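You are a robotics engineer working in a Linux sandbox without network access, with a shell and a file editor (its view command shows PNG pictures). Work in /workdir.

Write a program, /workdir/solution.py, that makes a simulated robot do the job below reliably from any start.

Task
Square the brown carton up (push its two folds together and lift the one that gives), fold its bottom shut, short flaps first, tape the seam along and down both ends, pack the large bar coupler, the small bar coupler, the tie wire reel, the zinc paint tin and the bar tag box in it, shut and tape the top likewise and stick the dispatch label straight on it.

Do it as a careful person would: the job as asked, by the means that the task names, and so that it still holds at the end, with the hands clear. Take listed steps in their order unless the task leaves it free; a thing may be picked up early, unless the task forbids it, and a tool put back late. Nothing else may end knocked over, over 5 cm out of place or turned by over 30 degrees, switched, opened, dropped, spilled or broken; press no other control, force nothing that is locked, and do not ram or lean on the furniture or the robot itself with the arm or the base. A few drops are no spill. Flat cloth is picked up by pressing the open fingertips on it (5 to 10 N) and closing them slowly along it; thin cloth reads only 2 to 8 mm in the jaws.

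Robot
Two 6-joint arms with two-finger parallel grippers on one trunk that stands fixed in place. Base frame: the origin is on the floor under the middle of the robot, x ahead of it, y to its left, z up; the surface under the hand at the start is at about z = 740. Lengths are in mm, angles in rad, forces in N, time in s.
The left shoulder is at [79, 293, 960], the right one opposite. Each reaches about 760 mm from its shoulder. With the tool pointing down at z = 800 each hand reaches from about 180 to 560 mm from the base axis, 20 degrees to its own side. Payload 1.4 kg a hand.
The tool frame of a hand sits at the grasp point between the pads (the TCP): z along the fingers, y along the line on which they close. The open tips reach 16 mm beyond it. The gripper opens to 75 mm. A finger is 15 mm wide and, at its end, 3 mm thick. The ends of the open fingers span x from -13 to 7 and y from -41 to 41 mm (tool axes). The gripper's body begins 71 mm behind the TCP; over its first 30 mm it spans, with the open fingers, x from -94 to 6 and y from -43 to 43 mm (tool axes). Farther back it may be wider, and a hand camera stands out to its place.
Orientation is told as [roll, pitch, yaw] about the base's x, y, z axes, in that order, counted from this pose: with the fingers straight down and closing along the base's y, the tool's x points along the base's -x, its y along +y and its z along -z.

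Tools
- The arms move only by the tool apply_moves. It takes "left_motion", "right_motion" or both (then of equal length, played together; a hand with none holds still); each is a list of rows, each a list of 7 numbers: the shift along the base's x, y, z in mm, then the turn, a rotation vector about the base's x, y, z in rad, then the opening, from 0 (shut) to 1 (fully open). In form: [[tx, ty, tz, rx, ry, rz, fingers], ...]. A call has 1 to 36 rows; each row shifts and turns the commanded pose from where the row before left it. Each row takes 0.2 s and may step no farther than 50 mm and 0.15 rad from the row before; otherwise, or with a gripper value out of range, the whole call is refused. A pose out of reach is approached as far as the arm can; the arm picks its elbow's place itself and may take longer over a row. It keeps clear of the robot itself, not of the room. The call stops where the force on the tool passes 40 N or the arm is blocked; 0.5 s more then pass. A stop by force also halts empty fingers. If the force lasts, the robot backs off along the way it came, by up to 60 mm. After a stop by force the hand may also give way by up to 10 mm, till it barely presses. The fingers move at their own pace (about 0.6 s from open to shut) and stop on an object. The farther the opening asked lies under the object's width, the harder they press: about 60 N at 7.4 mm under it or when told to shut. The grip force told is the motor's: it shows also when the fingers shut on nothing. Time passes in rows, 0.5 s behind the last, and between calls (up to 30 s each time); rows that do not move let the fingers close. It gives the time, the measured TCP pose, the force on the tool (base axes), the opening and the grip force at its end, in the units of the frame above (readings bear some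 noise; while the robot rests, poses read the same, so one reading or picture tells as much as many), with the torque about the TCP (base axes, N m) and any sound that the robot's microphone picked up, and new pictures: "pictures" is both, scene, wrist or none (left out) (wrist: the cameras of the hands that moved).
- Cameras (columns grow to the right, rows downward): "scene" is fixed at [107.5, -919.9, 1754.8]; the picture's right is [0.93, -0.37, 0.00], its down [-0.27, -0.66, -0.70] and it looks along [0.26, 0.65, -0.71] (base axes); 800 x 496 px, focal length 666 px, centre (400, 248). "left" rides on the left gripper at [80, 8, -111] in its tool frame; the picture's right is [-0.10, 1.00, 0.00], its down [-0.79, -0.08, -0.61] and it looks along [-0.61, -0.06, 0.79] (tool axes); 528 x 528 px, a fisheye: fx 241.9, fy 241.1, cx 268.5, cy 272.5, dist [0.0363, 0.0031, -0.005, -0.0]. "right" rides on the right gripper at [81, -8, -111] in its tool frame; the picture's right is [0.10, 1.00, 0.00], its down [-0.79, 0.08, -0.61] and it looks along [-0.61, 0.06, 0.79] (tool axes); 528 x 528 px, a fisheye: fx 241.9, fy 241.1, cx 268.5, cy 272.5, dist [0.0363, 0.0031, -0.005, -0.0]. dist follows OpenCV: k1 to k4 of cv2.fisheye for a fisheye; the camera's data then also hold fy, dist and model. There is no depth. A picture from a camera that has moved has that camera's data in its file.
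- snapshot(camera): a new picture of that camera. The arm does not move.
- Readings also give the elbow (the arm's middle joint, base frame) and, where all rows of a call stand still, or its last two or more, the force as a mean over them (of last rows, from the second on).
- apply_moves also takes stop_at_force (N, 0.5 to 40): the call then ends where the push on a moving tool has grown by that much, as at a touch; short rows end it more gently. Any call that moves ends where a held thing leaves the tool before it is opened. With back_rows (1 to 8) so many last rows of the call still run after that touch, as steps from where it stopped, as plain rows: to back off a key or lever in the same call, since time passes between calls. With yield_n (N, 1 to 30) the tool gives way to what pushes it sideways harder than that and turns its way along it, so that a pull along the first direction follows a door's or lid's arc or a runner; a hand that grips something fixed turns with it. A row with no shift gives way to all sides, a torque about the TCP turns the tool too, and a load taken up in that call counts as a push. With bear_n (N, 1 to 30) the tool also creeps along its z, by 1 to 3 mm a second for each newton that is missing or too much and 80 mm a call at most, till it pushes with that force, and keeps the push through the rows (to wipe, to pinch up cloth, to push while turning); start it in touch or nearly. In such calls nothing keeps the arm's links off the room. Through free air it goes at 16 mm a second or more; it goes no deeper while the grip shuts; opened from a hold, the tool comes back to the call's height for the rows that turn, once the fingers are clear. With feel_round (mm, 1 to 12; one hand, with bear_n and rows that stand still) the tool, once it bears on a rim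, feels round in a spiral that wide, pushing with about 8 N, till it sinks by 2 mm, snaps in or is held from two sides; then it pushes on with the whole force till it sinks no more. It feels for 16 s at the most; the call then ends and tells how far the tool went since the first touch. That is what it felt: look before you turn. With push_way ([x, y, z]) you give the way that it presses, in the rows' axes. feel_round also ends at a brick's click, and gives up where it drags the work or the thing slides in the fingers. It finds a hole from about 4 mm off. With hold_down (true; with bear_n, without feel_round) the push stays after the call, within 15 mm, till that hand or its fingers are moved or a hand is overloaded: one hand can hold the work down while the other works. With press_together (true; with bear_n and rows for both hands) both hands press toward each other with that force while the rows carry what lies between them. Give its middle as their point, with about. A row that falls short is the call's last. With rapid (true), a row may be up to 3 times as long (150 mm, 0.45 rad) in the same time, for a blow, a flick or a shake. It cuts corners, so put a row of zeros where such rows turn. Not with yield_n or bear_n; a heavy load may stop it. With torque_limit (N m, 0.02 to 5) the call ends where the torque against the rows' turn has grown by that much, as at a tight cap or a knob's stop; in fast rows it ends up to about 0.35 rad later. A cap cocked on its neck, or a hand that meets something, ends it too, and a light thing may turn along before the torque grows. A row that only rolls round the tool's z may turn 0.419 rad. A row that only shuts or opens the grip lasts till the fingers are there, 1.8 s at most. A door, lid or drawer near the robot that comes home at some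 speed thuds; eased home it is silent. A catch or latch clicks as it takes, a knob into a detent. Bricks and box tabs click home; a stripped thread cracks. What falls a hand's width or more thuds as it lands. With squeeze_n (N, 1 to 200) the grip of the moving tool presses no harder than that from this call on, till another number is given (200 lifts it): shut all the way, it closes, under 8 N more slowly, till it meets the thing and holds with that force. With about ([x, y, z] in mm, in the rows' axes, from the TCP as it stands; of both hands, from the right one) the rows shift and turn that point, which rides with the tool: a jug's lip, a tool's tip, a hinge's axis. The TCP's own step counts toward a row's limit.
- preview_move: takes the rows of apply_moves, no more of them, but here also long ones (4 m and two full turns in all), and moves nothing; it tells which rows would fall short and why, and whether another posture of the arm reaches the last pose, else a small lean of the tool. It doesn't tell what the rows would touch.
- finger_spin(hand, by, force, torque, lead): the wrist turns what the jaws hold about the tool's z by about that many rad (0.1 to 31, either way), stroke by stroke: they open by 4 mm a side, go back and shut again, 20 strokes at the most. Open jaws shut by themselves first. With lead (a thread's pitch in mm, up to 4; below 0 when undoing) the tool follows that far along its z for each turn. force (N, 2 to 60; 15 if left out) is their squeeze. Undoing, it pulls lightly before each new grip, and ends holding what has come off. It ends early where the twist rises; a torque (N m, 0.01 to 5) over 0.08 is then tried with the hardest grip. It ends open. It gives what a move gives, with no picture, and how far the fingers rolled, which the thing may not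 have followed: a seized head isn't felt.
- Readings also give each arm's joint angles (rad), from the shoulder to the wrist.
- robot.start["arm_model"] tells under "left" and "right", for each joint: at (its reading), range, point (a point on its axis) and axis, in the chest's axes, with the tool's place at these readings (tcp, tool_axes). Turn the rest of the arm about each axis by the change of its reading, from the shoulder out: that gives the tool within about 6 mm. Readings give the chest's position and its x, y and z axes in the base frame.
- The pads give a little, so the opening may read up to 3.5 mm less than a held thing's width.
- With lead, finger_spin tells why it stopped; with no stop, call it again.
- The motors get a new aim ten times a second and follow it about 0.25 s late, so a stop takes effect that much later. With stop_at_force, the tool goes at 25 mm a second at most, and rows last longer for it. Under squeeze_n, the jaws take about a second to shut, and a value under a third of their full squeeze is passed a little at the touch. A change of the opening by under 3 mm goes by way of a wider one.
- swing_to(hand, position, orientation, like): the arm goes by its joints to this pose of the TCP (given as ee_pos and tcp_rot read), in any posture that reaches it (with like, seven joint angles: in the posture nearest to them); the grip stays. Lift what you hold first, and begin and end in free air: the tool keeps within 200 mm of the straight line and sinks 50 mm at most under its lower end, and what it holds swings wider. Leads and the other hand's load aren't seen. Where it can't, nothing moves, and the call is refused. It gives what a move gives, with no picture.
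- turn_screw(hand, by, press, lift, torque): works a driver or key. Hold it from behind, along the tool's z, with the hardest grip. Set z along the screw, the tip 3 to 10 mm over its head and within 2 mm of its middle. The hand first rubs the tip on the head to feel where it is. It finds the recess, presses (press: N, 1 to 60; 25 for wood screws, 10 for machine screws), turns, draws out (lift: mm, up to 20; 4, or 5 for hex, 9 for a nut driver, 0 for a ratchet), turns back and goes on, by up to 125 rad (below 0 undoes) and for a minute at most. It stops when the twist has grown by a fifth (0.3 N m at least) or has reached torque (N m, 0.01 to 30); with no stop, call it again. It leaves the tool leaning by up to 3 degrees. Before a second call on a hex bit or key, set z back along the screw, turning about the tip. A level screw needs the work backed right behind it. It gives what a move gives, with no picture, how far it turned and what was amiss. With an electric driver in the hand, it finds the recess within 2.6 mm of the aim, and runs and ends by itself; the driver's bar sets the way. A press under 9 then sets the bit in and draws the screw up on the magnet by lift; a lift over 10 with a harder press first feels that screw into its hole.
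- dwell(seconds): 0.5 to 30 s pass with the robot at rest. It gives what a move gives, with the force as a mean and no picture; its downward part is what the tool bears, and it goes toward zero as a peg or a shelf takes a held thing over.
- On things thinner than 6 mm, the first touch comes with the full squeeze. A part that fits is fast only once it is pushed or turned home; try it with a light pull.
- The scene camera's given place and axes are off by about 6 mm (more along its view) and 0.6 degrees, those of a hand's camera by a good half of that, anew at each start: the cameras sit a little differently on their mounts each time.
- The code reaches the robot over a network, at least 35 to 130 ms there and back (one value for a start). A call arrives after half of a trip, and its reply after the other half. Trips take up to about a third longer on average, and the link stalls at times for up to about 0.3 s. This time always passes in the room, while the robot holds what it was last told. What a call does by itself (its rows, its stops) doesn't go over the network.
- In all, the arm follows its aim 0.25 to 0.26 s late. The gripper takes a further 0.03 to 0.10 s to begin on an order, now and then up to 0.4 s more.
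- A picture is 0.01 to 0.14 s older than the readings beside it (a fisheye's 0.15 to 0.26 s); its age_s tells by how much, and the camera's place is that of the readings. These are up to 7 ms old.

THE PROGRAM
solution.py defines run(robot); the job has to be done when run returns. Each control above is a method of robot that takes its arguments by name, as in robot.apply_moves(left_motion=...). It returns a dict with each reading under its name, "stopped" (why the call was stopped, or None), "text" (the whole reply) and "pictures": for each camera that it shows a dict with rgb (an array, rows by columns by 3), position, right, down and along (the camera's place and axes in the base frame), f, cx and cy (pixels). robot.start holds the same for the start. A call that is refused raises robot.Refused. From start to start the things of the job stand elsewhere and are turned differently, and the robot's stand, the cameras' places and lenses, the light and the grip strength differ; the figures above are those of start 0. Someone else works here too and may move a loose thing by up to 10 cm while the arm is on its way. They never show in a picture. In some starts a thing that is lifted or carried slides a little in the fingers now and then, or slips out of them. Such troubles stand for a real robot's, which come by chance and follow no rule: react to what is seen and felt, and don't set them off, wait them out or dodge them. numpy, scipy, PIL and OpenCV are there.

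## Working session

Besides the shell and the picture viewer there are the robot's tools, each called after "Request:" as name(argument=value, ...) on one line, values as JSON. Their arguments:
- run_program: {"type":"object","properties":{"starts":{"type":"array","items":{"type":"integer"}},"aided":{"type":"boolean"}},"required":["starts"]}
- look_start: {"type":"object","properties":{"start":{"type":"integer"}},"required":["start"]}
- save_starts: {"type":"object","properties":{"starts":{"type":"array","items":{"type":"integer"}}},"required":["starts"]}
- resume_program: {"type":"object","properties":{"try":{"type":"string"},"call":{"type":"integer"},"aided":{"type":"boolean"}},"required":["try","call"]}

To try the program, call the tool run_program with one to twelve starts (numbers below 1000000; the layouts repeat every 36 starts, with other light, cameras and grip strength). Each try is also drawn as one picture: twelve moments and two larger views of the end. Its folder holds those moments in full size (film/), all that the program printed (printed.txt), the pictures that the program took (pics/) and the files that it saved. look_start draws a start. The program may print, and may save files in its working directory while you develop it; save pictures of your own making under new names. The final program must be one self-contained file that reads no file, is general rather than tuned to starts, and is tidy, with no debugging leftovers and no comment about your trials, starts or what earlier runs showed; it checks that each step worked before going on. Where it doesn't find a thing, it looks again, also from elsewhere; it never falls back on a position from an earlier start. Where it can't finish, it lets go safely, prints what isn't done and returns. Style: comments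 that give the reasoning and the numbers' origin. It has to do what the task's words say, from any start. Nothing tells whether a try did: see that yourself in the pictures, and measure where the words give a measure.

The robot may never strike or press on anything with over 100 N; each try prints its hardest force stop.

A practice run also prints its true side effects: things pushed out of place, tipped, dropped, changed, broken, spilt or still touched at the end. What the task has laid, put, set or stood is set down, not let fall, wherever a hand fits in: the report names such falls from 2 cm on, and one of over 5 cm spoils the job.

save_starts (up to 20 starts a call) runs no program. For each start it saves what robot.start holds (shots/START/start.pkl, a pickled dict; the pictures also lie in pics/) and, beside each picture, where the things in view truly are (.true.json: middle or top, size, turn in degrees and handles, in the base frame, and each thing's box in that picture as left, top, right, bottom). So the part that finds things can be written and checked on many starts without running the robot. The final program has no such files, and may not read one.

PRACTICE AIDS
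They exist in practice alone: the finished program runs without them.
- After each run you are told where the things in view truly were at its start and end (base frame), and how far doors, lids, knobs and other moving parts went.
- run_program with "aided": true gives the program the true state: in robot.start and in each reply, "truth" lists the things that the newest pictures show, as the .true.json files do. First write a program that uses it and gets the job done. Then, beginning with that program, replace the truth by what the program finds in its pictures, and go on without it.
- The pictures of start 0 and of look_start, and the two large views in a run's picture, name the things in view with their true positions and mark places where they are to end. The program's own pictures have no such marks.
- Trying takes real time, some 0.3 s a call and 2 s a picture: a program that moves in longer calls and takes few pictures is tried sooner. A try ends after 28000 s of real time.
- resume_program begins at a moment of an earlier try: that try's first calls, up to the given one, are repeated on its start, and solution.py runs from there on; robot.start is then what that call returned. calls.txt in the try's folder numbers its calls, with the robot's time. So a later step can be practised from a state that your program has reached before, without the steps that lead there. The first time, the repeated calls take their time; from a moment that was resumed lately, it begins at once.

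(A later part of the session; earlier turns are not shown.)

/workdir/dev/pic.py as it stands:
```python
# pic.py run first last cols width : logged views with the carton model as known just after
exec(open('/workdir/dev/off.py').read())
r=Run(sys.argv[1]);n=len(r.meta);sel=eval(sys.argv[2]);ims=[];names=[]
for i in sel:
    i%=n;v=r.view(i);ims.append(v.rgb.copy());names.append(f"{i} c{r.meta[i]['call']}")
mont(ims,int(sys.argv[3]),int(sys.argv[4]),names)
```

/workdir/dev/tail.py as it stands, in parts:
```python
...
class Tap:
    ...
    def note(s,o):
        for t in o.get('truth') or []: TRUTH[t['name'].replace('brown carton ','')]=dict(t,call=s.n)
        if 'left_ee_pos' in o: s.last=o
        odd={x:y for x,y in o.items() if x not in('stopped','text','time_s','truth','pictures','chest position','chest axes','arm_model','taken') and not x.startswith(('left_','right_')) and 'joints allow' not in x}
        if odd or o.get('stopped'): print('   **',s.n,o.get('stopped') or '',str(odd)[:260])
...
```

Request:
run_program(starts=[0,1,3,4], aided=true)

```text
start 0: the program ran to its end; ended at 236 s after 156 calls; force stops 0; side effects: none; picture: runs/080_start0/film.png
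truly, at the start (base frame, mm): brown carton middle [412.0, -123.0, 742.0], turned -85.0 degrees; large bar coupler middle [316.0, 50.0, 756.0], turned 179.0 degrees; brown carton inside top [367.0, -127.0, 828.0], turned -85.0 degrees; small bar coupler middle [349.0, 333.0, 753.0], turned -74.0 degrees; tie wire reel middle [401.0, 97.0, 755.0], turned 152.0 degrees; zinc paint tin middle [352.0, 212.0, 760.0], turned 169.0 degrees; bar tag box middle [441.0, 320.0, 755.0], turned -104.0 degrees; dispatch label middle [542.0, 159.0, 815.0], turned -112.0 degrees; brown carton left bottom flap middle [319.0, -96.0, 749.0], turned to 0.0 degrees (shut 90.0, open 0.0); brown carton front bottom flap middle [318.0, -131.0, 742.0], turned to 0.0 degrees (shut 90.0, open 0.0); brown carton left wall middle [409.0, -88.0, 749.0], turned to 2.0 degrees (shut 90.0, open 0.0); brown carton left top flap middle [498.0, -81.0, 749.0], turned to 0.0 degrees (shut 90.0, open 0.0); brown carton front top flap middle [505.0, -116.0, 742.0], turned to 0.0 degrees (shut 90.0, open 0.0); label feeder middle [566.0, 149.0, 777.0], turned -112.0 degrees; brown carton back bottom flap middle [332.0, -301.0, 752.0], turned to 0.0 degrees (shut 90.0, open 0.0); brown carton back wall middle [426.0, -293.0, 752.0], turned to 178.0 degrees (shut 90.0, open 0.0)
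truly, at the end (base frame, mm): brown carton middle [353.0, -113.0, 876.0], turned -92.0 degrees; large bar coupler middle [316.0, 50.0, 756.0], turned 179.0 degrees; brown carton inside top [439.0, -116.0, 921.0], turned -92.0 degrees; small bar coupler middle [349.0, 333.0, 753.0], turned -74.0 degrees; tie wire reel middle [401.0, 97.0, 755.0], turned 152.0 degrees; zinc paint tin middle [352.0, 212.0, 760.0], turned 169.0 degrees; bar tag box middle [441.0, 320.0, 755.0], turned -104.0 degrees; dispatch label middle [542.0, 159.0, 815.0], turned -112.0 degrees; brown carton right bottom flap middle [438.0, -197.0, 924.0], turned to 88.4 degrees (shut 90.0, open 0.0); brown carton front bottom flap middle [386.0, -115.0, 954.0], turned to 51.5 degrees (shut 90.0, open 0.0); brown carton back bottom flap middle [492.0, -121.0, 954.0], turned to 51.2 degrees (shut 90.0, open 0.0); brown carton right wall middle [436.0, -240.0, 876.0], turned to 88.7 degrees (shut 90.0, open 0.0); brown carton left bottom flap middle [441.0, -39.0, 924.0], turned to 88.4 degrees (shut 90.0, open 0.0); brown carton back wall middle [526.0, -122.0, 876.0], turned to 91.3 degrees (shut 90.0, open 0.0)
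truly, parts that move: brown carton left bottom flap turns from 90 (shut) to 0 (open) degrees: 0 at the start, 0 to 163 on the way, 88.4 at the end; brown carton front bottom flap turns from 90 (shut) to 0 (open) degrees: 0 at the start, -2 to 90.3 on the way, 51.5 at the end; brown carton left wall turns from 90 (shut) to 0 (open) degrees: 2 at the start, 2 to 134.5 on the way, 88.7 at the end; brown carton left top flap turns from 90 (shut) to 0 (open) degrees: 0 at the start, 0 to 0 on the way, 0 at the end; brown carton front top flap turns from 90 (shut) to 0 (open) degrees: 0 at the start, 0 to 1.1 on the way, 1.1 at the end; brown carton back bottom flap turns from 90 (shut) to 0 (open) degrees: 0 at the start, -1.6 to 90.3 on the way, 51.2 at the end; brown carton back wall turns from 90 (shut) to 0 (open) degrees: 178 at the start, 45.5 to 178 on the way, 91.3 at the end; brown carton right bottom flap turns from 90 (shut) to 0 (open) degrees: -0 at the start, -0 to 164.7 on the way, 88.4 at the end

start 1: the program ran to its end; ended at 885 s after 481 calls; force stops 0; side effects: none; picture: runs/080_start1/film.png
truly, at the start (base frame, mm): brown carton middle [360.0, -145.0, 742.0], turned -90.0 degrees; large bar coupler middle [269.0, 209.0, 756.0], turned -13.0 degrees; brown carton inside top [315.0, -145.0, 828.0], turned -90.0 degrees; small bar coupler middle [284.0, 15.0, 753.0], turned 34.0 degrees; tie wire reel middle [209.0, 97.0, 755.0], turned 84.0 degrees; zinc paint tin middle [369.0, 62.0, 760.0], turned -11.0 degrees; bar tag box middle [432.0, 258.0, 755.0], turned -26.0 degrees; dispatch label middle [505.0, 70.0, 815.0], turned -90.0 degrees; brown carton left bottom flap middle [270.0, -110.0, 749.0], turned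 to 0.0 degrees (shut 90.0, open 0.0); brown carton left wall middle [360.0, -110.0, 749.0], turned to 2.0 degrees (shut 90.0, open 0.0); brown carton front bottom flap middle [266.0, -145.0, 742.0], turned to 0.0 degrees (shut 90.0, open 0.0); brown carton left top flap middle [450.0, -110.0, 749.0], turned to 0.0 degrees (shut 90.0, open 0.0); brown carton front top flap middle [454.0, -145.0, 742.0], turned to 0.0 degrees (shut 90.0, open 0.0); brown carton back wall middle [360.0, -315.0, 752.0], turned to 178.0 degrees (shut 90.0, open 0.0); brown carton back bottom flap middle [266.0, -315.0, 752.0], turned to 0.0 degrees (shut 90.0, open 0.0); brown carton back top flap middle [454.0, -315.0, 752.0], turned to 0.0 degrees (shut 90.0, open 0.0)
truly, at the end (base frame, mm): brown carton middle [522.0, -323.0, 792.0], turned -172.0 degrees; small bar coupler middle [438.0, 40.0, 753.0], turned -33.0 degrees; dispatch label middle [505.0, 70.0, 815.0], turned -90.0 degrees; brown carton front top flap middle [518.0, -299.0, 878.0], turned to 35.3 degrees (shut 90.0, open 0.0); brown carton right top flap middle [432.0, -248.0, 841.0], turned to 87.6 degrees (shut 90.0, open 0.0); brown carton back top flap middle [502.0, -185.0, 869.0], turned to 52.7 degrees (shut 90.0, open 0.0)
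truly, parts that move: brown carton left bottom flap turns from 90 (shut) to 0 (open) degrees: 0 at the start, 0 to 163.4 on the way, 89.7 at the end; brown carton left wall turns from 90 (shut) to 0 (open) degrees: 2 at the start, 2 to 135 on the way, 89.8 at the end; brown carton front bottom flap turns from 90 (shut) to 0 (open) degrees: 0 at the start, -2.1 to 90.3 on the way, 90 at the end; brown carton left top flap turns from 90 (shut) to 0 (open) degrees: 0 at the start, 0 to 170.1 on the way, 92.9 at the end; brown carton front top flap turns from 90 (shut) to 0 (open) degrees: 0 at the start, 0 to 72.5 on the way, 35.3 at the end; brown carton back wall turns from 90 (shut) to 0 (open) degrees: 178 at the start, 45 to 178 on the way, 90.2 at the end; brown carton back bottom flap turns from 90 (shut) to 0 (open) degrees: 0 at the start, -2.6 to 90.3 on the way, 90 at the end; brown carton back top flap turns from 90 (shut) to 0 (open) degrees: 0 at the start, -22 to 90.4 on the way, 52.7 at the end

start 3: the program ran to its end; ended at 991 s after 515 calls; force stops 0; side effects: none; picture: runs/080_start3/film.png
truly, at the start (base frame, mm): large bar coupler middle [218.0, 175.0, 756.0], turned 161.0 degrees; brown carton inside top [367.0, -28.0, 828.0], turned -122.0 degrees; small bar coupler middle [581.0, 314.0, 753.0], turned 177.0 degrees; tie wire reel middle [248.0, 307.0, 755.0], turned 162.0 degrees; zinc paint tin middle [321.0, 162.0, 760.0], turned -58.0 degrees; bar tag box middle [336.0, 385.0, 755.0], turned 102.0 degrees; dispatch label middle [521.0, 168.0, 815.0], turned -96.0 degrees; brown carton front bottom flap middle [325.0, -2.0, 742.0], turned to 0.0 degrees (shut 90.0, open 0.0); brown carton left bottom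 flap middle [347.0, 25.0, 749.0], turned to 0.0 degrees (shut 90.0, open 0.0); brown carton back bottom flap middle [236.0, -147.0, 752.0], turned to 0.0 degrees (shut 90.0, open 0.0); brown carton right bottom flap middle [220.0, -178.0, 745.0], turned to -0.0 degrees (shut 90.0, open 0.0); brown carton left wall middle [424.0, -22.0, 749.0], turned to 2.0 degrees (shut 90.0, open 0.0); brown carton back wall middle [315.0, -196.0, 752.0], turned to 178.0 degrees (shut 90.0, open 0.0); brown carton right wall middle [296.0, -226.0, 745.0], turned to 2.0 degrees (shut 90.0, open 0.0); brown carton front top flap middle [485.0, -102.0, 742.0], turned to 0.0 degrees (shut 90.0, open 0.0); brown carton left top flap middle [500.0, -70.0, 749.0], turned to 0.0 degrees (shut 90.0, open 0.0)
truly, at the end (base frame, mm): brown carton middle [548.0, -119.0, 792.0], turned -88.0 degrees; dispatch label middle [416.0, -126.0, 845.0], turned -176.0 degrees; brown carton right top flap middle [465.0, -202.0, 839.0], turned to 89.9 degrees (shut 90.0, open 0.0); brown carton back top flap middle [418.0, -125.0, 843.0], turned to 90.2 degrees (shut 90.0, open 0.0)
truly, parts that move: brown carton front bottom flap turns from 90 (shut) to 0 (open) degrees: 0 at the start, -3.2 to 90.3 on the way, 90 at the end; brown carton left bottom flap turns from 90 (shut) to 0 (open) degrees: 0 at the start, -0.1 to 164.2 on the way, 89.7 at the end; brown carton back bottom flap turns from 90 (shut) to 0 (open) degrees: 0 at the start, -1.5 to 90.3 on the way, 90 at the end; brown carton right bottom flap turns from 90 (shut) to 0 (open) degrees: -0 at the start, -0 to 165.8 on the way, 89.7 at the end; brown carton left wall turns from 90 (shut) to 0 (open) degrees: 2 at the start,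 2 to 133.8 on the way, 89.7 at the end; brown carton back wall turns from 90 (shut) to 0 (open) degrees: 178 at the start, 46.2 to 178 on the way, 90.3 at the end; brown carton right wall turns from 90 (shut) to 0 (open) degrees: 2 at the start, 2 to 133.8 on the way, 89.7 at the end; brown carton front top flap turns from 90 (shut) to 0 (open) degrees: 0 at the start, 0 to 90.3 on the way, 90.1 at the end

start 4: the program ran to its end; ended at 981 s after 556 calls; force stops 0; side effects: none; picture: runs/080_start4/film.png
truly, at the start (base frame, mm): brown carton middle [460.0, -145.0, 742.0], turned -90.0 degrees; large bar coupler middle [297.0, 89.0, 756.0], turned -177.0 degrees; brown carton inside top [415.0, -145.0, 828.0], turned -90.0 degrees; small bar coupler middle [340.0, 220.0, 753.0], turned -120.0 degrees; tie wire reel middle [488.0, 22.0, 755.0], turned 95.0 degrees; zinc paint tin middle [362.0, 138.0, 760.0], turned 86.0 degrees; bar tag box middle [444.0, 137.0, 755.0], turned 88.0 degrees; dispatch label middle [605.0, 70.0, 815.0], turned -90.0 degrees; brown carton left bottom flap middle [370.0, -110.0, 749.0], turned to 0.0 degrees (shut 90.0, open 0.0); brown carton front bottom flap middle [366.0, -145.0, 742.0], turned to 0.0 degrees (shut 90.0, open 0.0); brown carton left wall middle [460.0, -110.0, 749.0], turned to 2.0 degrees (shut 90.0, open 0.0); label feeder middle [631.0, 70.0, 777.0], turned -90.0 degrees; brown carton back bottom flap middle [366.0, -315.0, 752.0], turned to 0.0 degrees (shut 90.0, open 0.0); brown carton left top flap middle [550.0, -110.0, 749.0], turned to 0.0 degrees (shut 90.0, open 0.0); brown carton back wall middle [460.0, -315.0, 752.0], turned to 178.0 degrees (shut 90.0, open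 0.0); brown carton front top flap middle [554.0, -145.0, 742.0], turned to 0.0 degrees (shut 90.0, open 0.0)
truly, at the end (base frame, mm): brown carton middle [615.0, -97.0, 860.0], turned -61.0 degrees; large bar coupler middle [560.0, -238.0, 774.0], turned -98.0 degrees; brown carton inside top [563.0, -126.0, 783.0], turned -61.0 degrees; small bar coupler middle [535.0, -131.0, 780.0], turned -151.0 degrees; tie wire reel middle [577.0, -175.0, 794.0], turned -88.0 degrees; zinc paint tin middle [534.0, -202.0, 775.0], turned 37.0 degrees; bar tag box middle [502.0, -146.0, 768.0], turned 121.0 degrees; dispatch label middle [605.0, 70.0, 815.0], turned -90.0 degrees; brown carton back top flap middle [468.0, -178.0, 874.0], turned to 40.9 degrees (shut 90.0, open 0.0); brown carton front top flap middle [566.0, -124.0, 932.0], turned to 27.8 degrees (shut 90.0, open 0.0); brown carton right top flap middle [566.0, -214.0, 869.0], turned to 86.1 degrees (shut 90.0, open 0.0); brown carton left top flap middle [489.0, -76.0, 867.0], turned to 87.7 degrees (shut 90.0, open 0.0)
truly, parts that move: brown carton left bottom flap turns from 90 (shut) to 0 (open) degrees: 0 at the start, 0 to 163.2 on the way, 89.7 at the end; brown carton front bottom flap turns from 90 (shut) to 0 (open) degrees: 0 at the start, -1.6 to 90.3 on the way, 89.9 at the end; brown carton left wall turns from 90 (shut) to 0 (open) degrees: 2 at the start, 2 to 133.7 on the way, 90.3 at the end; brown carton back bottom flap turns from 90 (shut) to 0 (open) degrees: 0 at the start, -1.6 to 90.3 on the way, 89.9 at the end; brown carton left top flap turns from 90 (shut) to 0 (open) degrees: 0 at the start, 0 to 163.8 on the way, 87.7 at the end; brown carton back wall turns from 90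 (shut) to 0 (open) degrees: 178 at the start, 46.3 to 178 on the way, 89.7 at the end; brown carton front top flap turns from 90 (shut) to 0 (open) degrees: 0 at the start, -0.1 to 73.8 on the way, 27.8 at the end; brown carton back top flap turns from 90 (shut) to 0 (open) degrees: 0 at the start, -20.9 to 83.5 on the way, 40.9 at the end
```

```bash
cd /workdir; dev/o "^==|GAVE|DONE|gun back|in hand" | cut -c1-170
```

```text
# 080_start0
== 0 find the things call 0 t 0.0 pics 0 cpu 1 wall 0
== 1 square the carton up call 35 t 43.6 pics 25 cpu 11 wall 111
== 2 stand it with its bottom up call 53 t 87.6 pics 30 cpu 12 wall 159
== 3 fold the bottom in call 65 t 104.0 pics 37 cpu 16 wall 186
== 4 tape the bottom call 88 t 143.9 pics 47 cpu 19 wall 256
  in hand [ 4.9 -0.3  0.2] 0.9210526315789473
   ** 129 stopped in row 7 (right hand): the held thing left the tool; the commanded pose is now the measured one {'stopped in row 7 (right hand)': 'the held thing left t
SETBACK 129 stopped in row 7 (right hand): the held thing left the tool; the commanded pose is now the measured one ['tape:2273', 'run_gun:2258', 'roll:2207', '_move2:283
SETBACK 142 there is no place where both hands can work on the carton ['tape:2273', 'run_gun:2239', 'put_right:1909', 'work_place:1899']
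SETBACK 151 there is no place where both hands can work on the carton ['tape:2273', 'run_gun:2239', 'put_right:1909', 'work_place:1899']
GAVE UP tape the bottom
# 080_start1
== 0 find the things call 0 t 0.0 pics 0 cpu 1 wall 0
== 1 square the carton up call 35 t 39.7 pics 25 cpu 11 wall 107
== 2 stand it with its bottom up call 67 t 111.8 pics 31 cpu 13 wall 184
== 3 fold the bottom in call 79 t 130.3 pics 38 cpu 17 wall 218
== 4 tape the bottom call 102 t 175.2 pics 48 cpu 21 wall 308
  in hand [0.1 0.1 0.4] 0.875
   ** 139  {'heard': 'rip, rip'}
   ** 142  {'heard': 'rip, rip'}
   ** 145  {'heard': 'rip, rip, rip, rip'}
   ** 148  {'heard': 'rip'}
   ** 151  {'heard': 'rip, rip'}
   ** 156  {'heard': 'snap'}
  gun back 15,5
== 5 turn the carton over call 170 t 322.2 pics 67 cpu 29 wall 575
== 6 pack the large bar coupler call 196 t 370.4 pics 81 cpu 43 wall 652
== 7 pack the small bar coupler call 230 t 431.4 pics 87 cpu 46 wall 737
   ** 253 stopped in row 10 (right hand): the held thing left the tool; the commanded pose is now the measured one {'heard': 'thud', 'stopped in row 10 (right hand)': 'th
SETBACK 253 stopped in row 10 (right hand): the held thing left the tool; the commanded pose is now the measured one ['pack:2521', 'line_up:1585', 'travel:859', 'follow:8
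== 8 pack the tie wire reel call 264 t 483.4 pics 95 cpu 50 wall 806
== 9 pack the zinc paint tin call 281 t 517.5 pics 100 cpu 52 wall 855
== 10 pack the bar tag box call 300 t 549.1 pics 107 cpu 55 wall 906
== 11 fold the top in call 329 t 604.6 pics 113 cpu 59 wall 988
   ** 337  {'left hand out of reach, approached as far as the arm can': 'row 4 (row 4: the arm would meet the other arm; short by 4.0 mm and 0.0 rad)'}
SETBACK 337 left hand out of reach, approached as far as the arm can: row 4 (row 4: the arm would meet the other arm; short by 4.0 mm and 0.0 rad) ['fold_in:2027', '_move
SETBACK 367 the right hand cannot reach ['fold_in:2031', '_move2:2831', 'move:761']
== 12 tape the top call 376 t 681.7 pics 136 cpu 72 wall 1164
  in hand [ 3.9 -1.4  1.3] 0.8108108108108109
   ** 415 stopped in row 21 (left hand): the arm was blocked (hand on something outside); the commanded pose is now the measured one {'stops so far': 1, 'stopped in row 2
SETBACK 415 stopped in row 21 (left hand): the arm was blocked (hand on something outside); the commanded pose is now the measured one ['tape:2273', 'run_gun:2265', 'roll
   ** 419  {'stops so far': 1}
   ** 420  {'stops so far': 1}
   ** 421  {'stops so far': 1}
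   ** 422  {'stops so far': 1}
   ** 423  {'stops so far': 1}
   ** 424  {'stops so far': 1}
   ** 429  {'stops so far': 1}
   ** 430  {'stops so far': 1}
   ** 431  {'stops so far': 1}
   ** 434  {'stops so far': 1}
   ** 437  {'stops so far': 1}
   ** 440  {'stops so far': 1}
   ** 443  {'stops so far': 1}
SETBACK 445 the carton does not look as it should ['tape:2273', 'run_gun:2242', 'line_up:1586', '<lambda>:2242', 'locate_carton:1561']
   ** 449  {'stops so far': 1}
   ** 450  {'stops so far': 1}
   ** 451  {'stops so far': 1}
   ** 452  {'stops so far': 1}
   ** 453  {'stops so far': 1}
   ** 457  {'stops so far': 1}
   ** 460  {'stops so far': 1}
   ** 463  {'stops so far': 1}
   ** 466  {'stops so far': 1}
SETBACK 468 the carton does not look as it should ['recover:2746', 'locate_carton:1561']
GAVE UP tape the top
   ** 472  {'stops so far': 1}
   ** 473  {'stops so far': 1}
   ** 474  {'stops so far': 1}
   ** 475  {'stops so far': 1}
   ** 476  {'stops so far': 1}
   ** 477  {'stops so far': 1}
   ** 478  {'stops so far': 1}
  gun back 17,5
   ** 481  {'stops so far': 1}
# 080_start3
== 0 find the things call 0 t 0.0 pics 0 cpu 0 wall 0
== 1 square the carton up call 35 t 39.9 pics 25 cpu 10 wall 103
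== 2 stand it with its bottom up call 78 t 122.7 pics 42 cpu 18 wall 217
== 3 fold the bottom in call 90 t 141.2 pics 49 cpu 22 wall 257
== 4 tape the bottom call 113 t 185.2 pics 59 cpu 26 wall 343
  in hand [ 4.5  3.1 -0.5] 0.8157894736842105
   ** 153  {'heard': 'rip, rip'}
   ** 156  {'heard': 'rip, rip'}
   ** 159  {'heard': 'rip, rip, rip, rip'}
   ** 162  {'heard': 'rip'}
   ** 165  {'heard': 'rip'}
   ** 170  {'heard': 'snap'}
  gun back 22,11
== 5 turn the carton over call 188 t 346.2 pics 84 cpu 36 wall 617
== 6 pack the large bar coupler call 212 t 388.9 pics 98 cpu 45 wall 687
SETBACK 217 a finger has come down on the large bar coupler ['pack:2520', 'take_up:2510', 'pass_on:2497', 'shift:2404', 'fetch:2339']
== 7 pack the small bar coupler call 258 t 465.8 pics 112 cpu 51 wall 800
== 8 pack the tie wire reel call 287 t 521.0 pics 118 cpu 56 wall 876
== 9 pack the zinc paint tin call 319 t 582.0 pics 124 cpu 59 wall 952
== 10 pack the bar tag box call 336 t 614.2 pics 129 cpu 62 wall 1008
== 11 fold the top in call 368 t 671.9 pics 135 cpu 66 wall 1104
== 12 tape the top call 394 t 720.4 pics 147 cpu 72 wall 1207
  in hand [ 1.3  1.8 -0.1] 0.7948717948717948
   ** 445  {'heard': 'rip, rip'}
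   ** 448  {'heard': 'rip, rip'}
   ** 451  {'heard': 'rip, rip, rip, rip'}
   ** 457  {'heard': 'rip'}
   ** 461  {'heard': 'snap'}
  gun back 16,9
== 13 lay the label on call 478 t 894.3 pics 177 cpu 88 wall 1601
== 14 press the label down call 503 t 939.6 pics 187 cpu 90 wall 1704
== 15 END call 514 t 987.1 pics 189 cpu 91 wall 1767
ALL DONE
# 080_start4
== 0 find the things call 0 t 0.0 pics 0 cpu 1 wall 0
== 1 square the carton up call 35 t 42.3 pics 25 cpu 10 wall 109
== 2 stand it with its bottom up call 69 t 119.4 pics 31 cpu 13 wall 192
== 3 fold the bottom in call 81 t 137.9 pics 38 cpu 16 wall 227
== 4 tape the bottom call 104 t 183.6 pics 48 cpu 20 wall 319
  in hand [ 1.8 -0.2 -0.5] 0.85
   ** 136  {'heard': 'rip, rip'}
   ** 138  {'heard': 'rip, rip'}
   ** 141  {'heard': 'rip, rip, rip, rip'}
   ** 144  {'heard': 'rip'}
   ** 147  {'heard': 'rip, rip'}
   ** 152  {'heard': 'snap'}
  gun back 15,7
== 5 turn the carton over call 166 t 323.4 pics 67 cpu 29 wall 590
== 6 pack the large bar coupler call 192 t 367.9 pics 81 cpu 38 wall 661
== 7 pack the small bar coupler call 221 t 425.1 pics 87 cpu 42 wall 744
   ** 228 stopped in row 5 (left hand): the held thing left the tool; the commanded pose is now the measured one {'stopped in row 5 (left hand)': 'the held thing left the
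SETBACK 228 stopped in row 5 (left hand): the held thing left the tool; the commanded pose is now the measured one ['pack:2520', 'take_up:2510', 'pass_on:2497', 'shift:24
== 8 pack the tie wire reel call 267 t 498.2 pics 100 cpu 47 wall 845
== 9 pack the zinc paint tin call 299 t 555.0 pics 106 cpu 50 wall 920
== 10 pack the bar tag box call 316 t 582.4 pics 111 cpu 53 wall 964
== 11 fold the top in call 347 t 638.7 pics 117 cpu 58 wall 1066
== 12 tape the top call 370 t 680.7 pics 127 cpu 63 wall 1164
SETBACK 451 the thing does not stay in its place ['tape:2273', 'run_gun:2239', 'put_right:1909', 'carry:1839', 'line_up:1591']
SETBACK 500 the thing does not stay in its place ['tape:2273', 'run_gun:2239', 'put_right:1909', 'carry:1839', 'line_up:1591']
SETBACK 550 the carton does not look as it should ['tape:2273', 'run_gun:2237', 'crease_long_flaps:2047', 'locate_carton:1561']
GAVE UP tape the top
10:39
```

```bash
cd /workdir; sed -i "s/'arm_model','taken')/'arm_model','taken','stops so far')/" dev/tail.py; sed -n '/== 4/,$p' runs/080_start0/out.txt | cut -c1-200; cat runs/080_start0/printed.txt | tail -5 | cut -c1-400; python3 dev/pic.py 080_start0 "[i for i in range(n) if 122<=r.meta[i]['call']<=142][-9:]" 3 500
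```

```text
== 4 tape the bottom call 88 t 143.9 pics 47 cpu 19 wall 256
      truth 435,-122,-1,90 bbf=41 fbf=-1 lbf=86 rbf=88 btf=1 ftf=0 ltf=0 rtf=-0 bw=92 lw=88 rw=88
  match 0.93 0.97 211 [ 436.8 -123.7   -1.    88.3   90.    90.    -2.4   42. ] [-2.5  2.9 -0.9 -0.1]
  long near (0, 82)
      truth 435,-122,-1,90 bbf=41 fbf=83 lbf=90 rbf=89 btf=2 ftf=1 ltf=0? rtf=-0 bw=91 lw=89 rw=89
  match 0.92 0.93 527 [ 439.8 -121.8   -0.5   89.8   90.    90.    40.2   41.7] [-0.4 -3.5  1.   0.4]
      truth 437,-119,0,90 bbf=41 fbf=42 lbf=88 rbf=88 btf=1? ftf=1 ltf=0 rtf=-0 bw=91 lw=89 rw=89
  place 10 0,440,-125,5
  match 0.93 0.88 360 [ 439.9 -123.    -0.9   89.8   90.    90.    40.2   41.7] [-1.3  1.2 -0.   0. ]
  carry dict_values([(70, 70, 5, -90), (70, 60, 15, -180)])
      truth 437,-119,0,90 bbf=41 fbf=42 lbf=88 rbf=88 btf=1? ftf=1? ltf=0 rtf=-0 bw=91 lw=89 rw=89
  match 0.92 0.87 461 [ 438.5 -121.6   -0.7   88.9   90.    90.    40.2   41.7] [ 0.  -3.7  0.8  2.8]
  match 0.92 0.87 462 [ 438.5 -121.4   -0.7   89.    90.    90.    40.2   41.7] [0.3 0.2 0.2 1.1]
      truth 437,-119,0,90 bbf=41 fbf=42 lbf=88 rbf=88 btf=1? ftf=1? ltf=0 rtf=-0 bw=91 lw=89 rw=89
  search tape gun 0.62 423,-557 -> 0.82 419,-555,10 true 
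  gun 18
  grasp tape gun 21.9 of 20
  match 0.85 0.92 285 [ 437.6 -122.4   -1.4   88.9   90.    90.    40.7   41.2] [-1.5  0.7 -0.1 -0.1]
  shut (30, 40)
  in hand [ 4.9 -0.3  0.2] 0.9210526315789473
  steady (0, 10, -50, 55, -60)
   ** 129 stopped in row 7 (right hand): the held thing left the tool; the commanded pose is now the measured one {'stopped in row 7 (right hand)': 'the held thing left the tool; the commanded pose is
tape the bottom: stopped in row 7 (right hand): the held thing left the tool; the commanded pose is now the measured one
SETBACK 129 stopped in row 7 (right hand): the held thing left the tool; the commanded pose is now the measured one ['tape:2273', 'run_gun:2258', 'roll:2207', '_move2:2831', 'move:763', '_play2:2824',
 129  l at 443,-105,950 lag 0,0,0 0,0,0 F 0,0,4 gap 37.8
 129  r at 458,-346,1087 lag 0,0,0 0,0,0 F 0,0,0 gap 0.0
      truth 437,-118,0,90 bbf=73 fbf=76 lbf=89 rbf=89 btf=1 ftf=1 ltf=0 rtf=1 bw=91 lw=89 rw=89
  match 0.85 0.79 320 [ 440.5 -118.2   -2.8   88.4   90.    90.    90.    90. ] [ 3.8 -2.9 -0.6 -0.9]
  match 0.84 0.60 282 [ 440.6 -118.7   -2.9   88.6   90.    90.    40.7   41.2] [ 3.4  5.9 -0.9 -2.5]
  match 0.85 0.79 319 [ 440.5 -118.2   -2.8   88.3   90.    90.    90.    90. ] [ 0.9 -2.8  0.6  0.3]
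      truth 440,-116,-2,90 bbf=51 fbf=52 lbf=88 rbf=88 btf=1? ftf=1? ltf=0? rtf=1? bw=91 lw=89? rw=89
tape the bottom: there is no place where both hands can work on the carton
SETBACK 142 there is no place where both hands can work on the carton ['tape:2273', 'run_gun:2239', 'put_right:1909', 'work_place:1899']
 142  l at 388,292,1240 lag -2,2,0 0,0,0 F -0,0,0 gap 0.0
 142  r at 391,-289,1239 lag 1,1,-1 -0,0,0 F 0,-0,-0 gap 0.0
      truth 440,-116,-2,90 bbf=51 fbf=52 lbf=88 rbf=88 btf=1? ftf=1? ltf=0? rtf=1? bw=91 lw=89? rw=89
  match 0.85 0.78 316 [ 440.5 -118.1   -2.8   88.3   90.    90.    90.    90. ] [ 1.7 -2.5  0.5  1.3]
      truth 440,-116,-2,90 bbf=51 fbf=52 lbf=88 rbf=88 btf=1? ftf=1? ltf=0? rtf=1? bw=91 lw=89? rw=89
tape the bottom: there is no place where both hands can work on the carton
SETBACK 151 there is no place where both hands can work on the carton ['tape:2273', 'run_gun:2239', 'put_right:1909', 'work_place:1899']
 151  l at 389,290,1241 lag -1,-0,1 -0,-0,0 F -0,1,-1 gap 0.0
 151  r at 390,-289,1240 lag 0,1,0 -0,0,0 F -1,1,-1 gap 0.0
      truth 440,-116,-2,90 bbf=51 fbf=52 lbf=88 rbf=88 btf=1? ftf=1? ltf=0? rtf=1? bw=91 lw=89? rw=89
GAVE UP tape the bottom
```

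View /workdir/tmp/a.png

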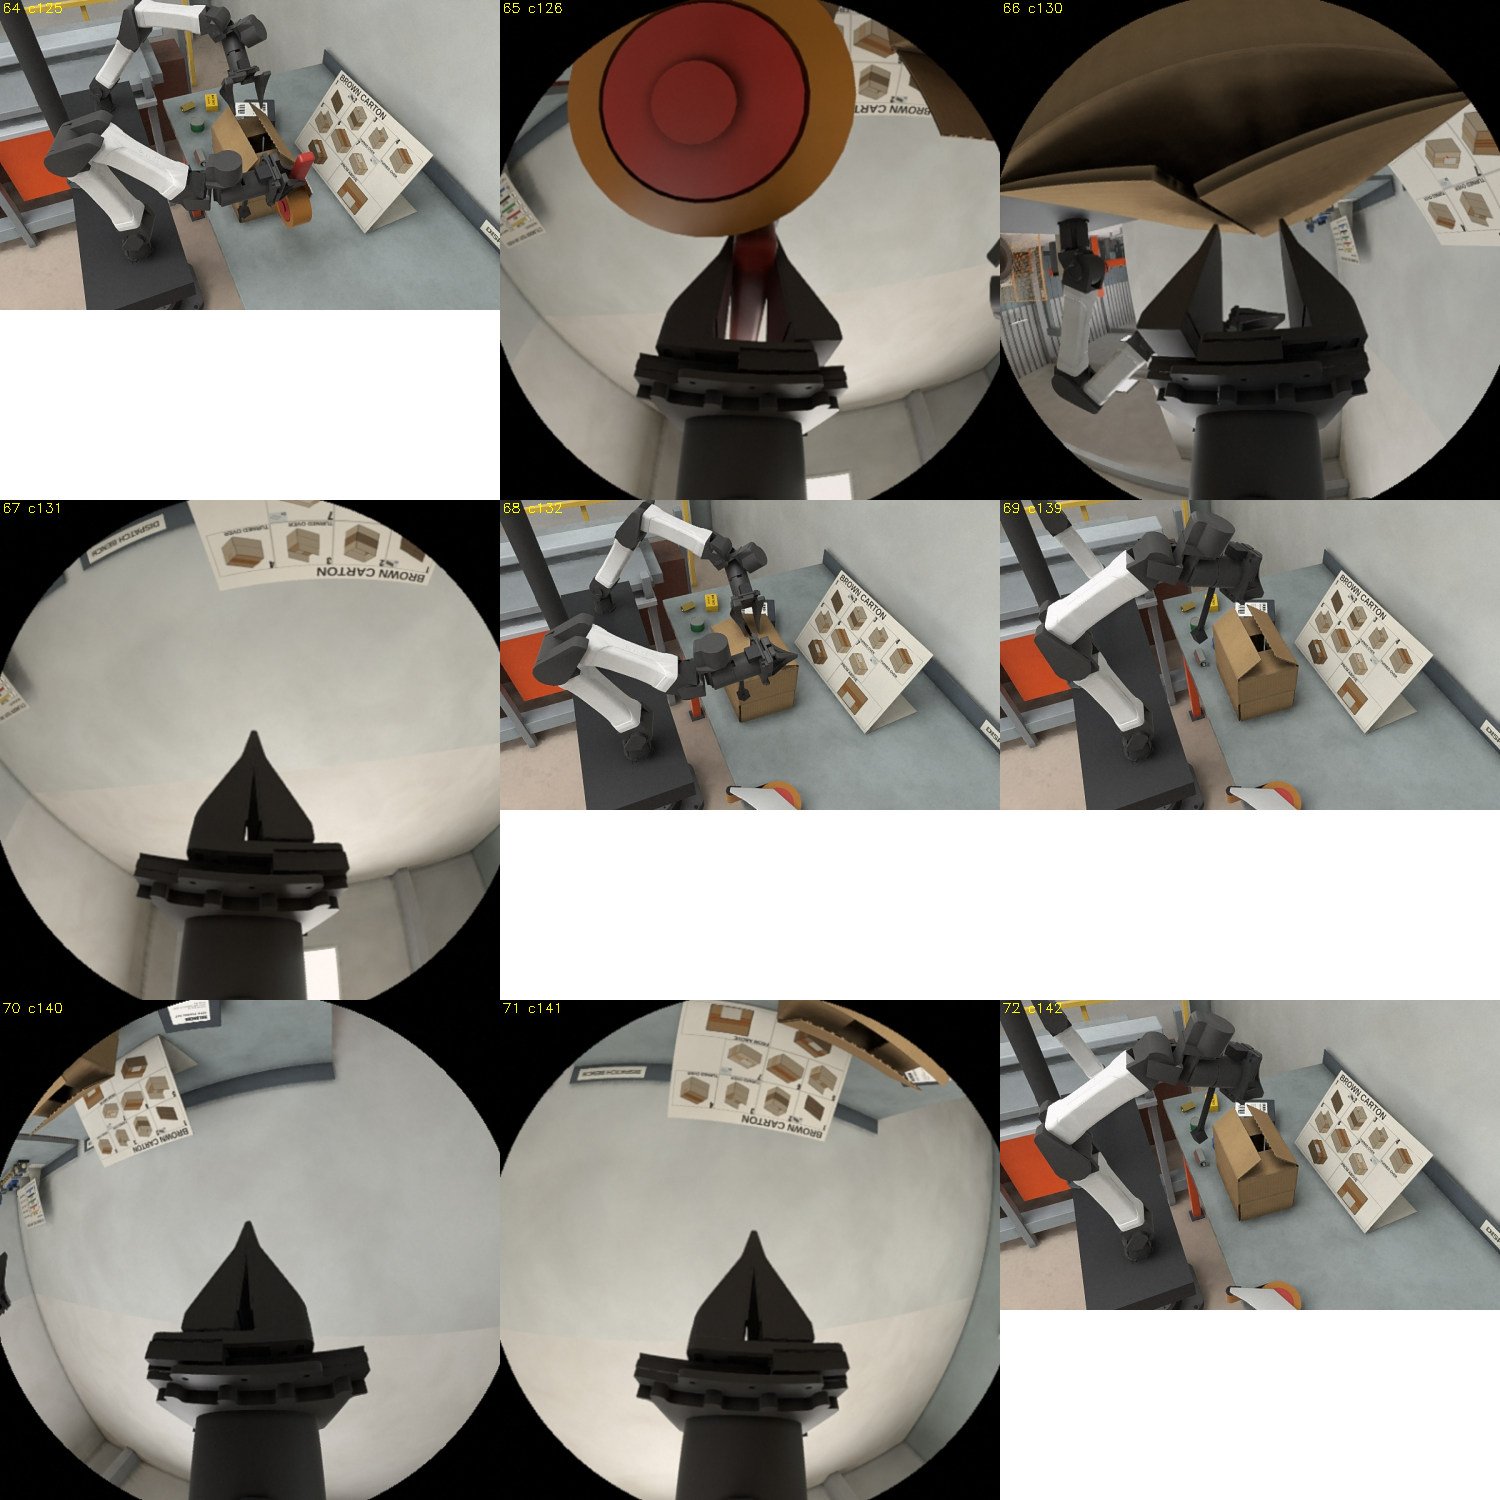

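```bash
cd /workdir; sed -n '/== 7/,/== 8/p;/== 11/,/SETBACK 415/p' runs/080_start1/out.txt | grep -v "^ [0-9]* *[lr] at" | cut -c1-175; grep want runs/080_*/out.txt | cut -c12-170
```

```text
== 7 pack the small bar coupler call 230 t 431.4 pics 87 cpu 46 wall 737
  shift small bar coupler (0, -24) 280,40,45,32
  search small bar coupler 0.61 275,19 -> 0.89 279,15,123 true 284,15,753
  grasp small bar coupler 29.4 of 30
  search small bar coupler 0.69 276,42 -> 0.90 276,42,44 true 281,39,753
  grasp small bar coupler 29.4 of 30
   ** 253 stopped in row 10 (right hand): the held thing left the tool; the commanded pose is now the measured one {'heard': 'thud', 'stopped in row 10 (right hand)': 'the hel
pack the small bar coupler: stopped in row 10 (right hand): the held thing left the tool; the commanded pose is now the measured one
SETBACK 253 stopped in row 10 (right hand): the held thing left the tool; the commanded pose is now the measured one ['pack:2521', 'line_up:1585', 'travel:859', 'follow:880', 
      truth 414,-147,8,90 bbf=90? fbf=90 lbf=90 rbf=90? btf=1 ftf=1 ltf=1 rtf=1 bw=92 lw=88 rw=88?
  match 0.85 0.91 254 [ 408.2 -150.5    7.4   91.5    3.6    3.1  -10.6    0.3] [-1.3  0.1 -0.8  3.1]
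== 8 pack the tie wire reel call 264 t 483.4 pics 95 cpu 50 wall 806
== 11 fold the top in call 329 t 604.6 pics 113 cpu 59 wall 988
  match 0.87 0.78 404 [ 406.7 -148.1    7.7   91.4    4.2    2.   -10.6    0.3] [-2.1  1.7  0.9 -0.2]
  short dict_values([(90, 30, 45), (75, 38, 15)])
      truth 415,-147,7,90 bbf=90? fbf=90? lbf=90 rbf=90 btf=1 ftf=1 ltf=151 rtf=126 bw=92 lw=88 rw=88
   ** 337  {'left hand out of reach, approached as far as the arm can': 'row 4 (row 4: the arm would meet the other arm; short by 4.0 mm and 0.0 rad)'}
fold the top in: left hand out of reach, approached as far as the arm can: row 4 (row 4: the arm would meet the other arm; short by 4.0 mm and 0.0 rad)
SETBACK 337 left hand out of reach, approached as far as the arm can: row 4 (row 4: the arm would meet the other arm; short by 4.0 mm and 0.0 rad) ['fold_in:2027', '_move2:283
      truth 415,-147,7,90 bbf=90 fbf=90? lbf=90 rbf=90 btf=1 ftf=1 ltf=152 rtf=112 bw=92 lw=88 rw=88
  match 0.72 0.83 251 [ 408.5 -150.8    7.3   91.2    8.6    2.6  -16.7   -0.5] [-2.8 -0.9  1.   3.9]
  match 0.77 0.96 265 [ 408.3 -150.     7.3   91.1   47.5   47.5   -0.1   -0.5] [-4.1  2.3 -0.4  0.7]
  match 0.75 0.68 230 [ 408.2 -150.     7.3   91.2   36.1   44.9   -9.6   45.2] [-7.3  1.   0.8  0.7]
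  match 0.87 0.88 476 [ 408.2 -149.6    7.3   91.7   47.8   47.4   -0.1   -0.5] [-0.1  0.4  0.   0.6]
  short dict_values([(100, 38, 60), (80, 30, 15)])
      truth 415,-146,7,90 bbf=90? fbf=90 lbf=90 rbf=90 btf=1 ftf=1 ltf=170 rtf=122 bw=92 lw=88 rw=88
  match 0.90 0.88 347 [ 409.1 -150.7    7.3   91.3   90.    90.    -0.1    0.6] [-0.6  1.7 -0.  -0.3]
  long far (30, 76)
      truth 415,-147,7,90 bbf=90? fbf=90 lbf=90 rbf=90 btf=-22 ftf=72 ltf=93 rtf=95 bw=92 lw=88 rw=88
fold the top in: the right hand cannot reach
SETBACK 367 the right hand cannot reach ['fold_in:2031', '_move2:2831', 'move:761']
      truth 415,-148,8,90 bbf=90 fbf=90 lbf=90? rbf=90 btf=-7 ftf=36 ltf=93 rtf=95 bw=92 lw=88 rw=88
  match 0.80 0.96 227 [ 407.7 -151.1    7.5   91.    89.2   88.5   -7.2   42.4] [-1.4 -3.2  1.7  0.2]
  match 0.79 0.93 229 [ 407.8 -150.6    7.3   91.5   41.7   63.1   -7.2   34.6] [ 0.2 -0.8  0.2 -2.6]
  match 0.80 0.89 230 [ 407.8 -150.9    7.4   90.9   42.9   42.1   -7.1   42.9] [-4.4  1.9  0.2  0.1]
== 12 tape the top call 376 t 681.7 pics 136 cpu 72 wall 1164
      truth 415,-148,8,90 bbf=90? fbf=90? lbf=90? rbf=90? btf=-7 ftf=35 ltf=93? rtf=84 bw=92? lw=88? rw=88?
  match 0.85 0.90 343 [ 408.1 -150.9    7.    90.8   89.2   88.5   -7.5   42.2] [-3.6  3.6 -0.2  0.2]
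  long near (6, 82)
      truth 415,-151,8,90 bbf=90 fbf=90 lbf=90 rbf=90? btf=84 ftf=30 ltf=93 rtf=89 bw=90 lw=90 rw=88?
  match 0.88 0.87 430 [ 411.3 -151.5    6.9   91.2   89.2   88.5   41.    40. ] [-1.9 -3.6 -0.4  0.7]
      truth 416,-152,8,90 bbf=90 fbf=90 lbf=90 rbf=90? btf=41 ftf=30 ltf=93 rtf=87 bw=90 lw=90 rw=88?
  search tape gun 0.53 321,-617 -> 0.95 313,-618,14 true 
  gun 0
  grasp tape gun 21.9 of 20
  match 0.82 0.71 338 [ 409.7 -151.2    7.1   91.4   89.2   88.5   40.4   39. ] [-4.8  2.3  0.2 -0.4]
  shut (30, 45)
  in hand [ 3.9 -1.4  1.3] 0.8108108108108109
  steady (0, 40, -60, 45, 0)
  roller -1,-141,7
  roller -1,-110,70
  roller -0,-75,65
   ** 415 stopped in row 21 (left hand): the arm was blocked (hand on something outside); the commanded pose is now the measured one {'stops so far': 1, 'stopped in row 21 (le
tape the top: stopped in row 21 (left hand): the arm was blocked (hand on something outside); the commanded pose is now the measured one
SETBACK 415 stopped in row 21 (left hand): the arm was blocked (hand on something outside); the commanded pose is now the measured one ['tape:2273', 'run_gun:2265', 'roll:2207
art1/out.txt:  want [ 407.8 -248.6  763. ] seen None true [413.0, -251.0, 763.0] 414,-147,8,90
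art1/out.txt:  want [ 463.2 -187.2  762. ] seen None true [465.0, -185.0, 762.0] 415,-147,7,90
art1/out.txt:  want [ 395.5 -202.9  767. ] seen [ 395.8 -204.1  767. ] true [401.0, -205.0, 767.0] 415,-147,7,90
art1/out.txt:  want [ 388.1 -138.6  762. ] seen [ 388.2 -138.4  762. ] true [393.0, -140.0, 761.0] 415,-147,7,90
art3/out.txt:  want [ 445.2 -221.7  763. ] seen None true [446.0, -225.0, 763.0] 453,-123,5,90
art3/out.txt:  want [484.9 -97.6 760. ] seen [ 488.4 -100.1  760. ] true [489.0, -100.0, 759.0] 453,-123,5,90
art3/out.txt:  want [ 504.8 -163.3  762. ] seen None true [508.0, -160.0, 762.0] 456,-122,5,90
art3/out.txt:  want [ 438.7 -172.   767. ] seen [ 442.5 -166.4  767. ] true [441.0, -168.0, 767.0] 456,-122,5,90
art3/out.txt:  want [ 434.8 -108.9  762. ] seen [ 438.  -107.4  762. ] true [436.0, -109.0, 761.0] 456,-122,5,90
art4/out.txt:  want [ 452.3 -224.4  763. ] seen [ 452.6 -226.1  763. ] true [451.0, -224.0, 763.0] 452,-122,8,90
art4/out.txt:  want [486.7 -97.6 760. ] seen [484.3 -98.3 760. ] true [482.0, -99.0, 759.0] 452,-122,8,90
art4/out.txt:  want [ 509.3 -162.9  762. ] seen None true [509.0, -163.0, 762.0] 453,-121,8,90
art4/out.txt:  want [ 442.9 -179.   767. ] seen [ 442.  -181.4  767. ] true [440.0, -182.0, 767.0] 453,-121,8,90
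art4/out.txt:  want [ 435.7 -113.9  762. ] seen [ 433.7 -116.8  762. ] true [431.0, -117.0, 761.0] 453,-121,8,90
```

```bash
cd /workdir; sed -n '/== 11/,/SETBACK 451/p' runs/080_start4/out.txt | cut -c1-150 | head -40; grep -hE "^[0-9]|Error" tmp/d0.txt tmp/d1.txt | grep -E "FAILS|Error" | sed -E 's/[0-9]+s //g' | cut -c1-170
```

```text
== 11 fold the top in call 347 t 638.7 pics 117 cpu 58 wall 1066
  match 0.88 0.85 371 [ 455.5 -124.9    8.    91.9    3.3    1.2    1.2    1.6] [ 0.6 -0.5  0.3  1. ]
  short dict_values([(100, 30, 82), (75, 30, 15)])
      truth 453,-121,8,90 bbf=90 fbf=90 lbf=90 rbf=90 btf=1 ftf=1 ltf=164 rtf=122 bw=92 lw=88 rw=88
  match 0.91 0.74 344 [ 455.7 -126.     8.    92.1   90.    90.     1.     1.7] [ 3.1  2.   2.2 -0.5]
  long far (30, 79)
      truth 453,-122,8,90 bbf=90 fbf=90 lbf=90 rbf=90 btf=-21 ftf=74 ltf=89 rtf=98 bw=92 lw=88 rw=88
  match 0.89 0.85 451 [ 455.  -126.9    8.    92.9   90.    90.    -6.2   35.8] [-2.4 -1.   0.3 -1.6]
== 12 tape the top call 370 t 680.7 pics 127 cpu 63 wall 1164
      truth 453,-122,8,90 bbf=90? fbf=90 lbf=90 rbf=90 btf=-7 ftf=36 ltf=88 rtf=83 bw=92 lw=88 rw=88
  match 0.87 0.86 368 [ 454.8 -127.2    7.6   92.5   90.    90.    -7.3   36.1] [ 1.1  0.6  0.6 -0. ]
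  long near (6, 82)
      truth 454,-126,8,90 bbf=90 fbf=90 lbf=90 rbf=90? btf=84 ftf=28 ltf=89 rtf=89 bw=90 lw=90 rw=90
  match 0.89 0.83 509 [ 456.  -126.6    7.7   90.6   90.    90.    42.5   32.5] [-0.3 -1.5 -0.2 -2.1]
      truth 454,-125,8,90 bbf=90 fbf=90 lbf=90 rbf=90 btf=41 ftf=28 ltf=88 rtf=86 bw=90 lw=90 rw=90
  match 0.91 0.79 396 [ 455.1 -127.7    8.    90.4   90.    90.    42.1   30.3] [ 1.2 -1.8  0.7  0.1]
  long far (30, 79)
      truth 454,-141,7,99 bbf=90? fbf=90 lbf=90 rbf=90 btf=53 ftf=42 ltf=88 rtf=87 bw=90 lw=90 rw=90
  match 0.90 0.89 555 [ 465.6 -132.5   11.    90.4   90.    90.    40.7   37.1] [ 0.6  1.4 -0.3 -2. ]
      truth 464,-132,11,90 bbf=90? fbf=90 lbf=90 rbf=90 btf=42 ftf=36 ltf=88 rtf=86 bw=90 lw=90 rw=90
  match 0.92 0.84 390 [ 465.  -133.1   10.8   90.6   90.    90.    41.8   36.8] [-1.4 -0.3 -0.9 -0.4]
  long far (30, 79)
      truth 473,-162,7,118 bbf=90 fbf=90 lbf=90 rbf=90 btf=44 ftf=50 ltf=88 rtf=88 bw=90 lw=90 rw=90
  match 0.94 0.89 556 [ 497.  -120.8   19.9   90.2   90.    90.    41.8   36.4] [-1.1 -0.2 -1.1 -1.3]
      truth 496,-120,20,90 bbf=90? fbf=90 lbf=90 rbf=90 btf=42 ftf=36 ltf=88 rtf=86 bw=90 lw=90 rw=90
  match 0.93 0.91 381 [ 496.4 -121.1   19.7   90.4   90.    90.    41.8   36.4] [-0.6 -0.3 -0.1  0.3]
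  long far (30, 82)
      truth 496,-162,14,121 bbf=90 fbf=90 lbf=90 rbf=90? btf=43 ftf=50 ltf=88 rtf=88 bw=90 lw=90 rw=90
  match 0.91 0.74 532 [ 519.5 -109.1   26.7   90.3   90.    90.    53.    52. ] [-2.2  0.5 -1.8  1.3]
      truth 519,-108,27,90 bbf=90? fbf=90 lbf=90 rbf=90? btf=42 ftf=36 ltf=88 rtf=86 bw=90 lw=90 rw=90
  place 10 0,460,-125,5
  match 0.85 0.58 291 [ 520.  -107.4   26.9   90.3   90.    90.    53.    52. ] [-1.9 -0.8 -0.7 -0. ]
  match 0.87 0.92 364 [ 519.  -111.2   26.7   90.3   90.    90.    53.    52. ] [-1.9 -1.2 -0.6 -0. ]
  match 0.86 0.58 290 [ 520.2 -107.9   26.6   90.3   90.    90.    53.    52. ] [-2.7 -1.4  1.1 -0. ]
  match 0.88 0.92 372 [ 519.3 -111.    26.6   90.3   90.    90.    53.    52. ] [-3.   1.8 -0.8 -0. ]
  match 0.85 0.56 284 [ 520.4 -109.4   26.7   90.3   90.    90.    53.    52. ] [-2.7 -1.2 -0.3 -0. ]
  match 0.87 0.91 329 [ 520.2 -111.2   26.4   90.3   90.    90.    53.    52. ] [-1.5  1.   0.4 -0. ]
  match 0.85 0.55 286 [ 520.8 -109.6   26.6   90.3   90.    90.    53.    52. ] [-2.   0.4  0.2 -0. ]
  match 0.88 0.91 383 [ 521.2 -110.6   26.7   90.3   90.    90.    53.    52. ] [ 0.   4.4  0.2 -0. ]
tape the top: the thing does not stay in its place
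0 pack the large bar coupler FAILS the large bar coupler cannot be passed to the right hand pack:241 take_up:231 pass_on:220 460,-125,5 cpu 10
4 pack the large bar coupler FAILS the large bar coupler cannot be passed to the right hand pack:241 take_up:231 pass_on:220 460,-125,5 cpu 13
8 square the carton up FAILS there is no place where both hands reach the folds square_up:163 slide_flat:87 184,-435,-53 cpu 18
12 pack the small bar coupler FAILS the small bar coupler cannot be passed to the right hand pack:241 take_up:231 pass_on:220 460,-125,5 cpu 33
16 tape the bottom FAILS the right hand has no room (-283 mm at best) tape:223 run_gun:190 fetch_gun:104 455,-125,5 cpu 5
18 square the carton up FAILS there is no place where both hands reach the folds square_up:163 slide_flat:87 199,-382,-45 cpu 26
28 tape the bottom FAILS the right hand has no room (-244 mm at best) tape:223 run_gun:190 fetch_gun:104 440,-125,5 cpu 5
30 pack the large bar coupler FAILS the large bar coupler cannot be passed to the right hand pack:241 take_up:231 pass_on:220 460,-125,5 cpu 10
5 pack the tie wire reel FAILS the right hand has no room (-6 mm at best) pack:241 take_up:232 fetch:53 460,-141,5 cpu 13
7 turn the carton over FAILS the left hand has no room (-7 mm at best) turn_over:153 tip_over:131 carry:66 425,-125,5 cpu 13
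9 tape the bottom FAILS the right hand has no room (-248 mm at best) tape:223 run_gun:190 fetch_gun:104 440,-125,5 cpu 5
15 tape the bottom FAILS the right hand has no room (-169 mm at best) tape:223 run_gun:190 fetch_gun:104 440,-125,5 cpu 3
25 pack the large bar coupler FAILS the large bar coupler cannot be passed to the right hand pack:241 take_up:231 pass_on:220 460,-125,5 cpu 17
29 tape the bottom FAILS the right hand has no room (-285 mm at best) tape:223 run_gun:190 fetch_gun:104 455,-125,5 cpu 16
```

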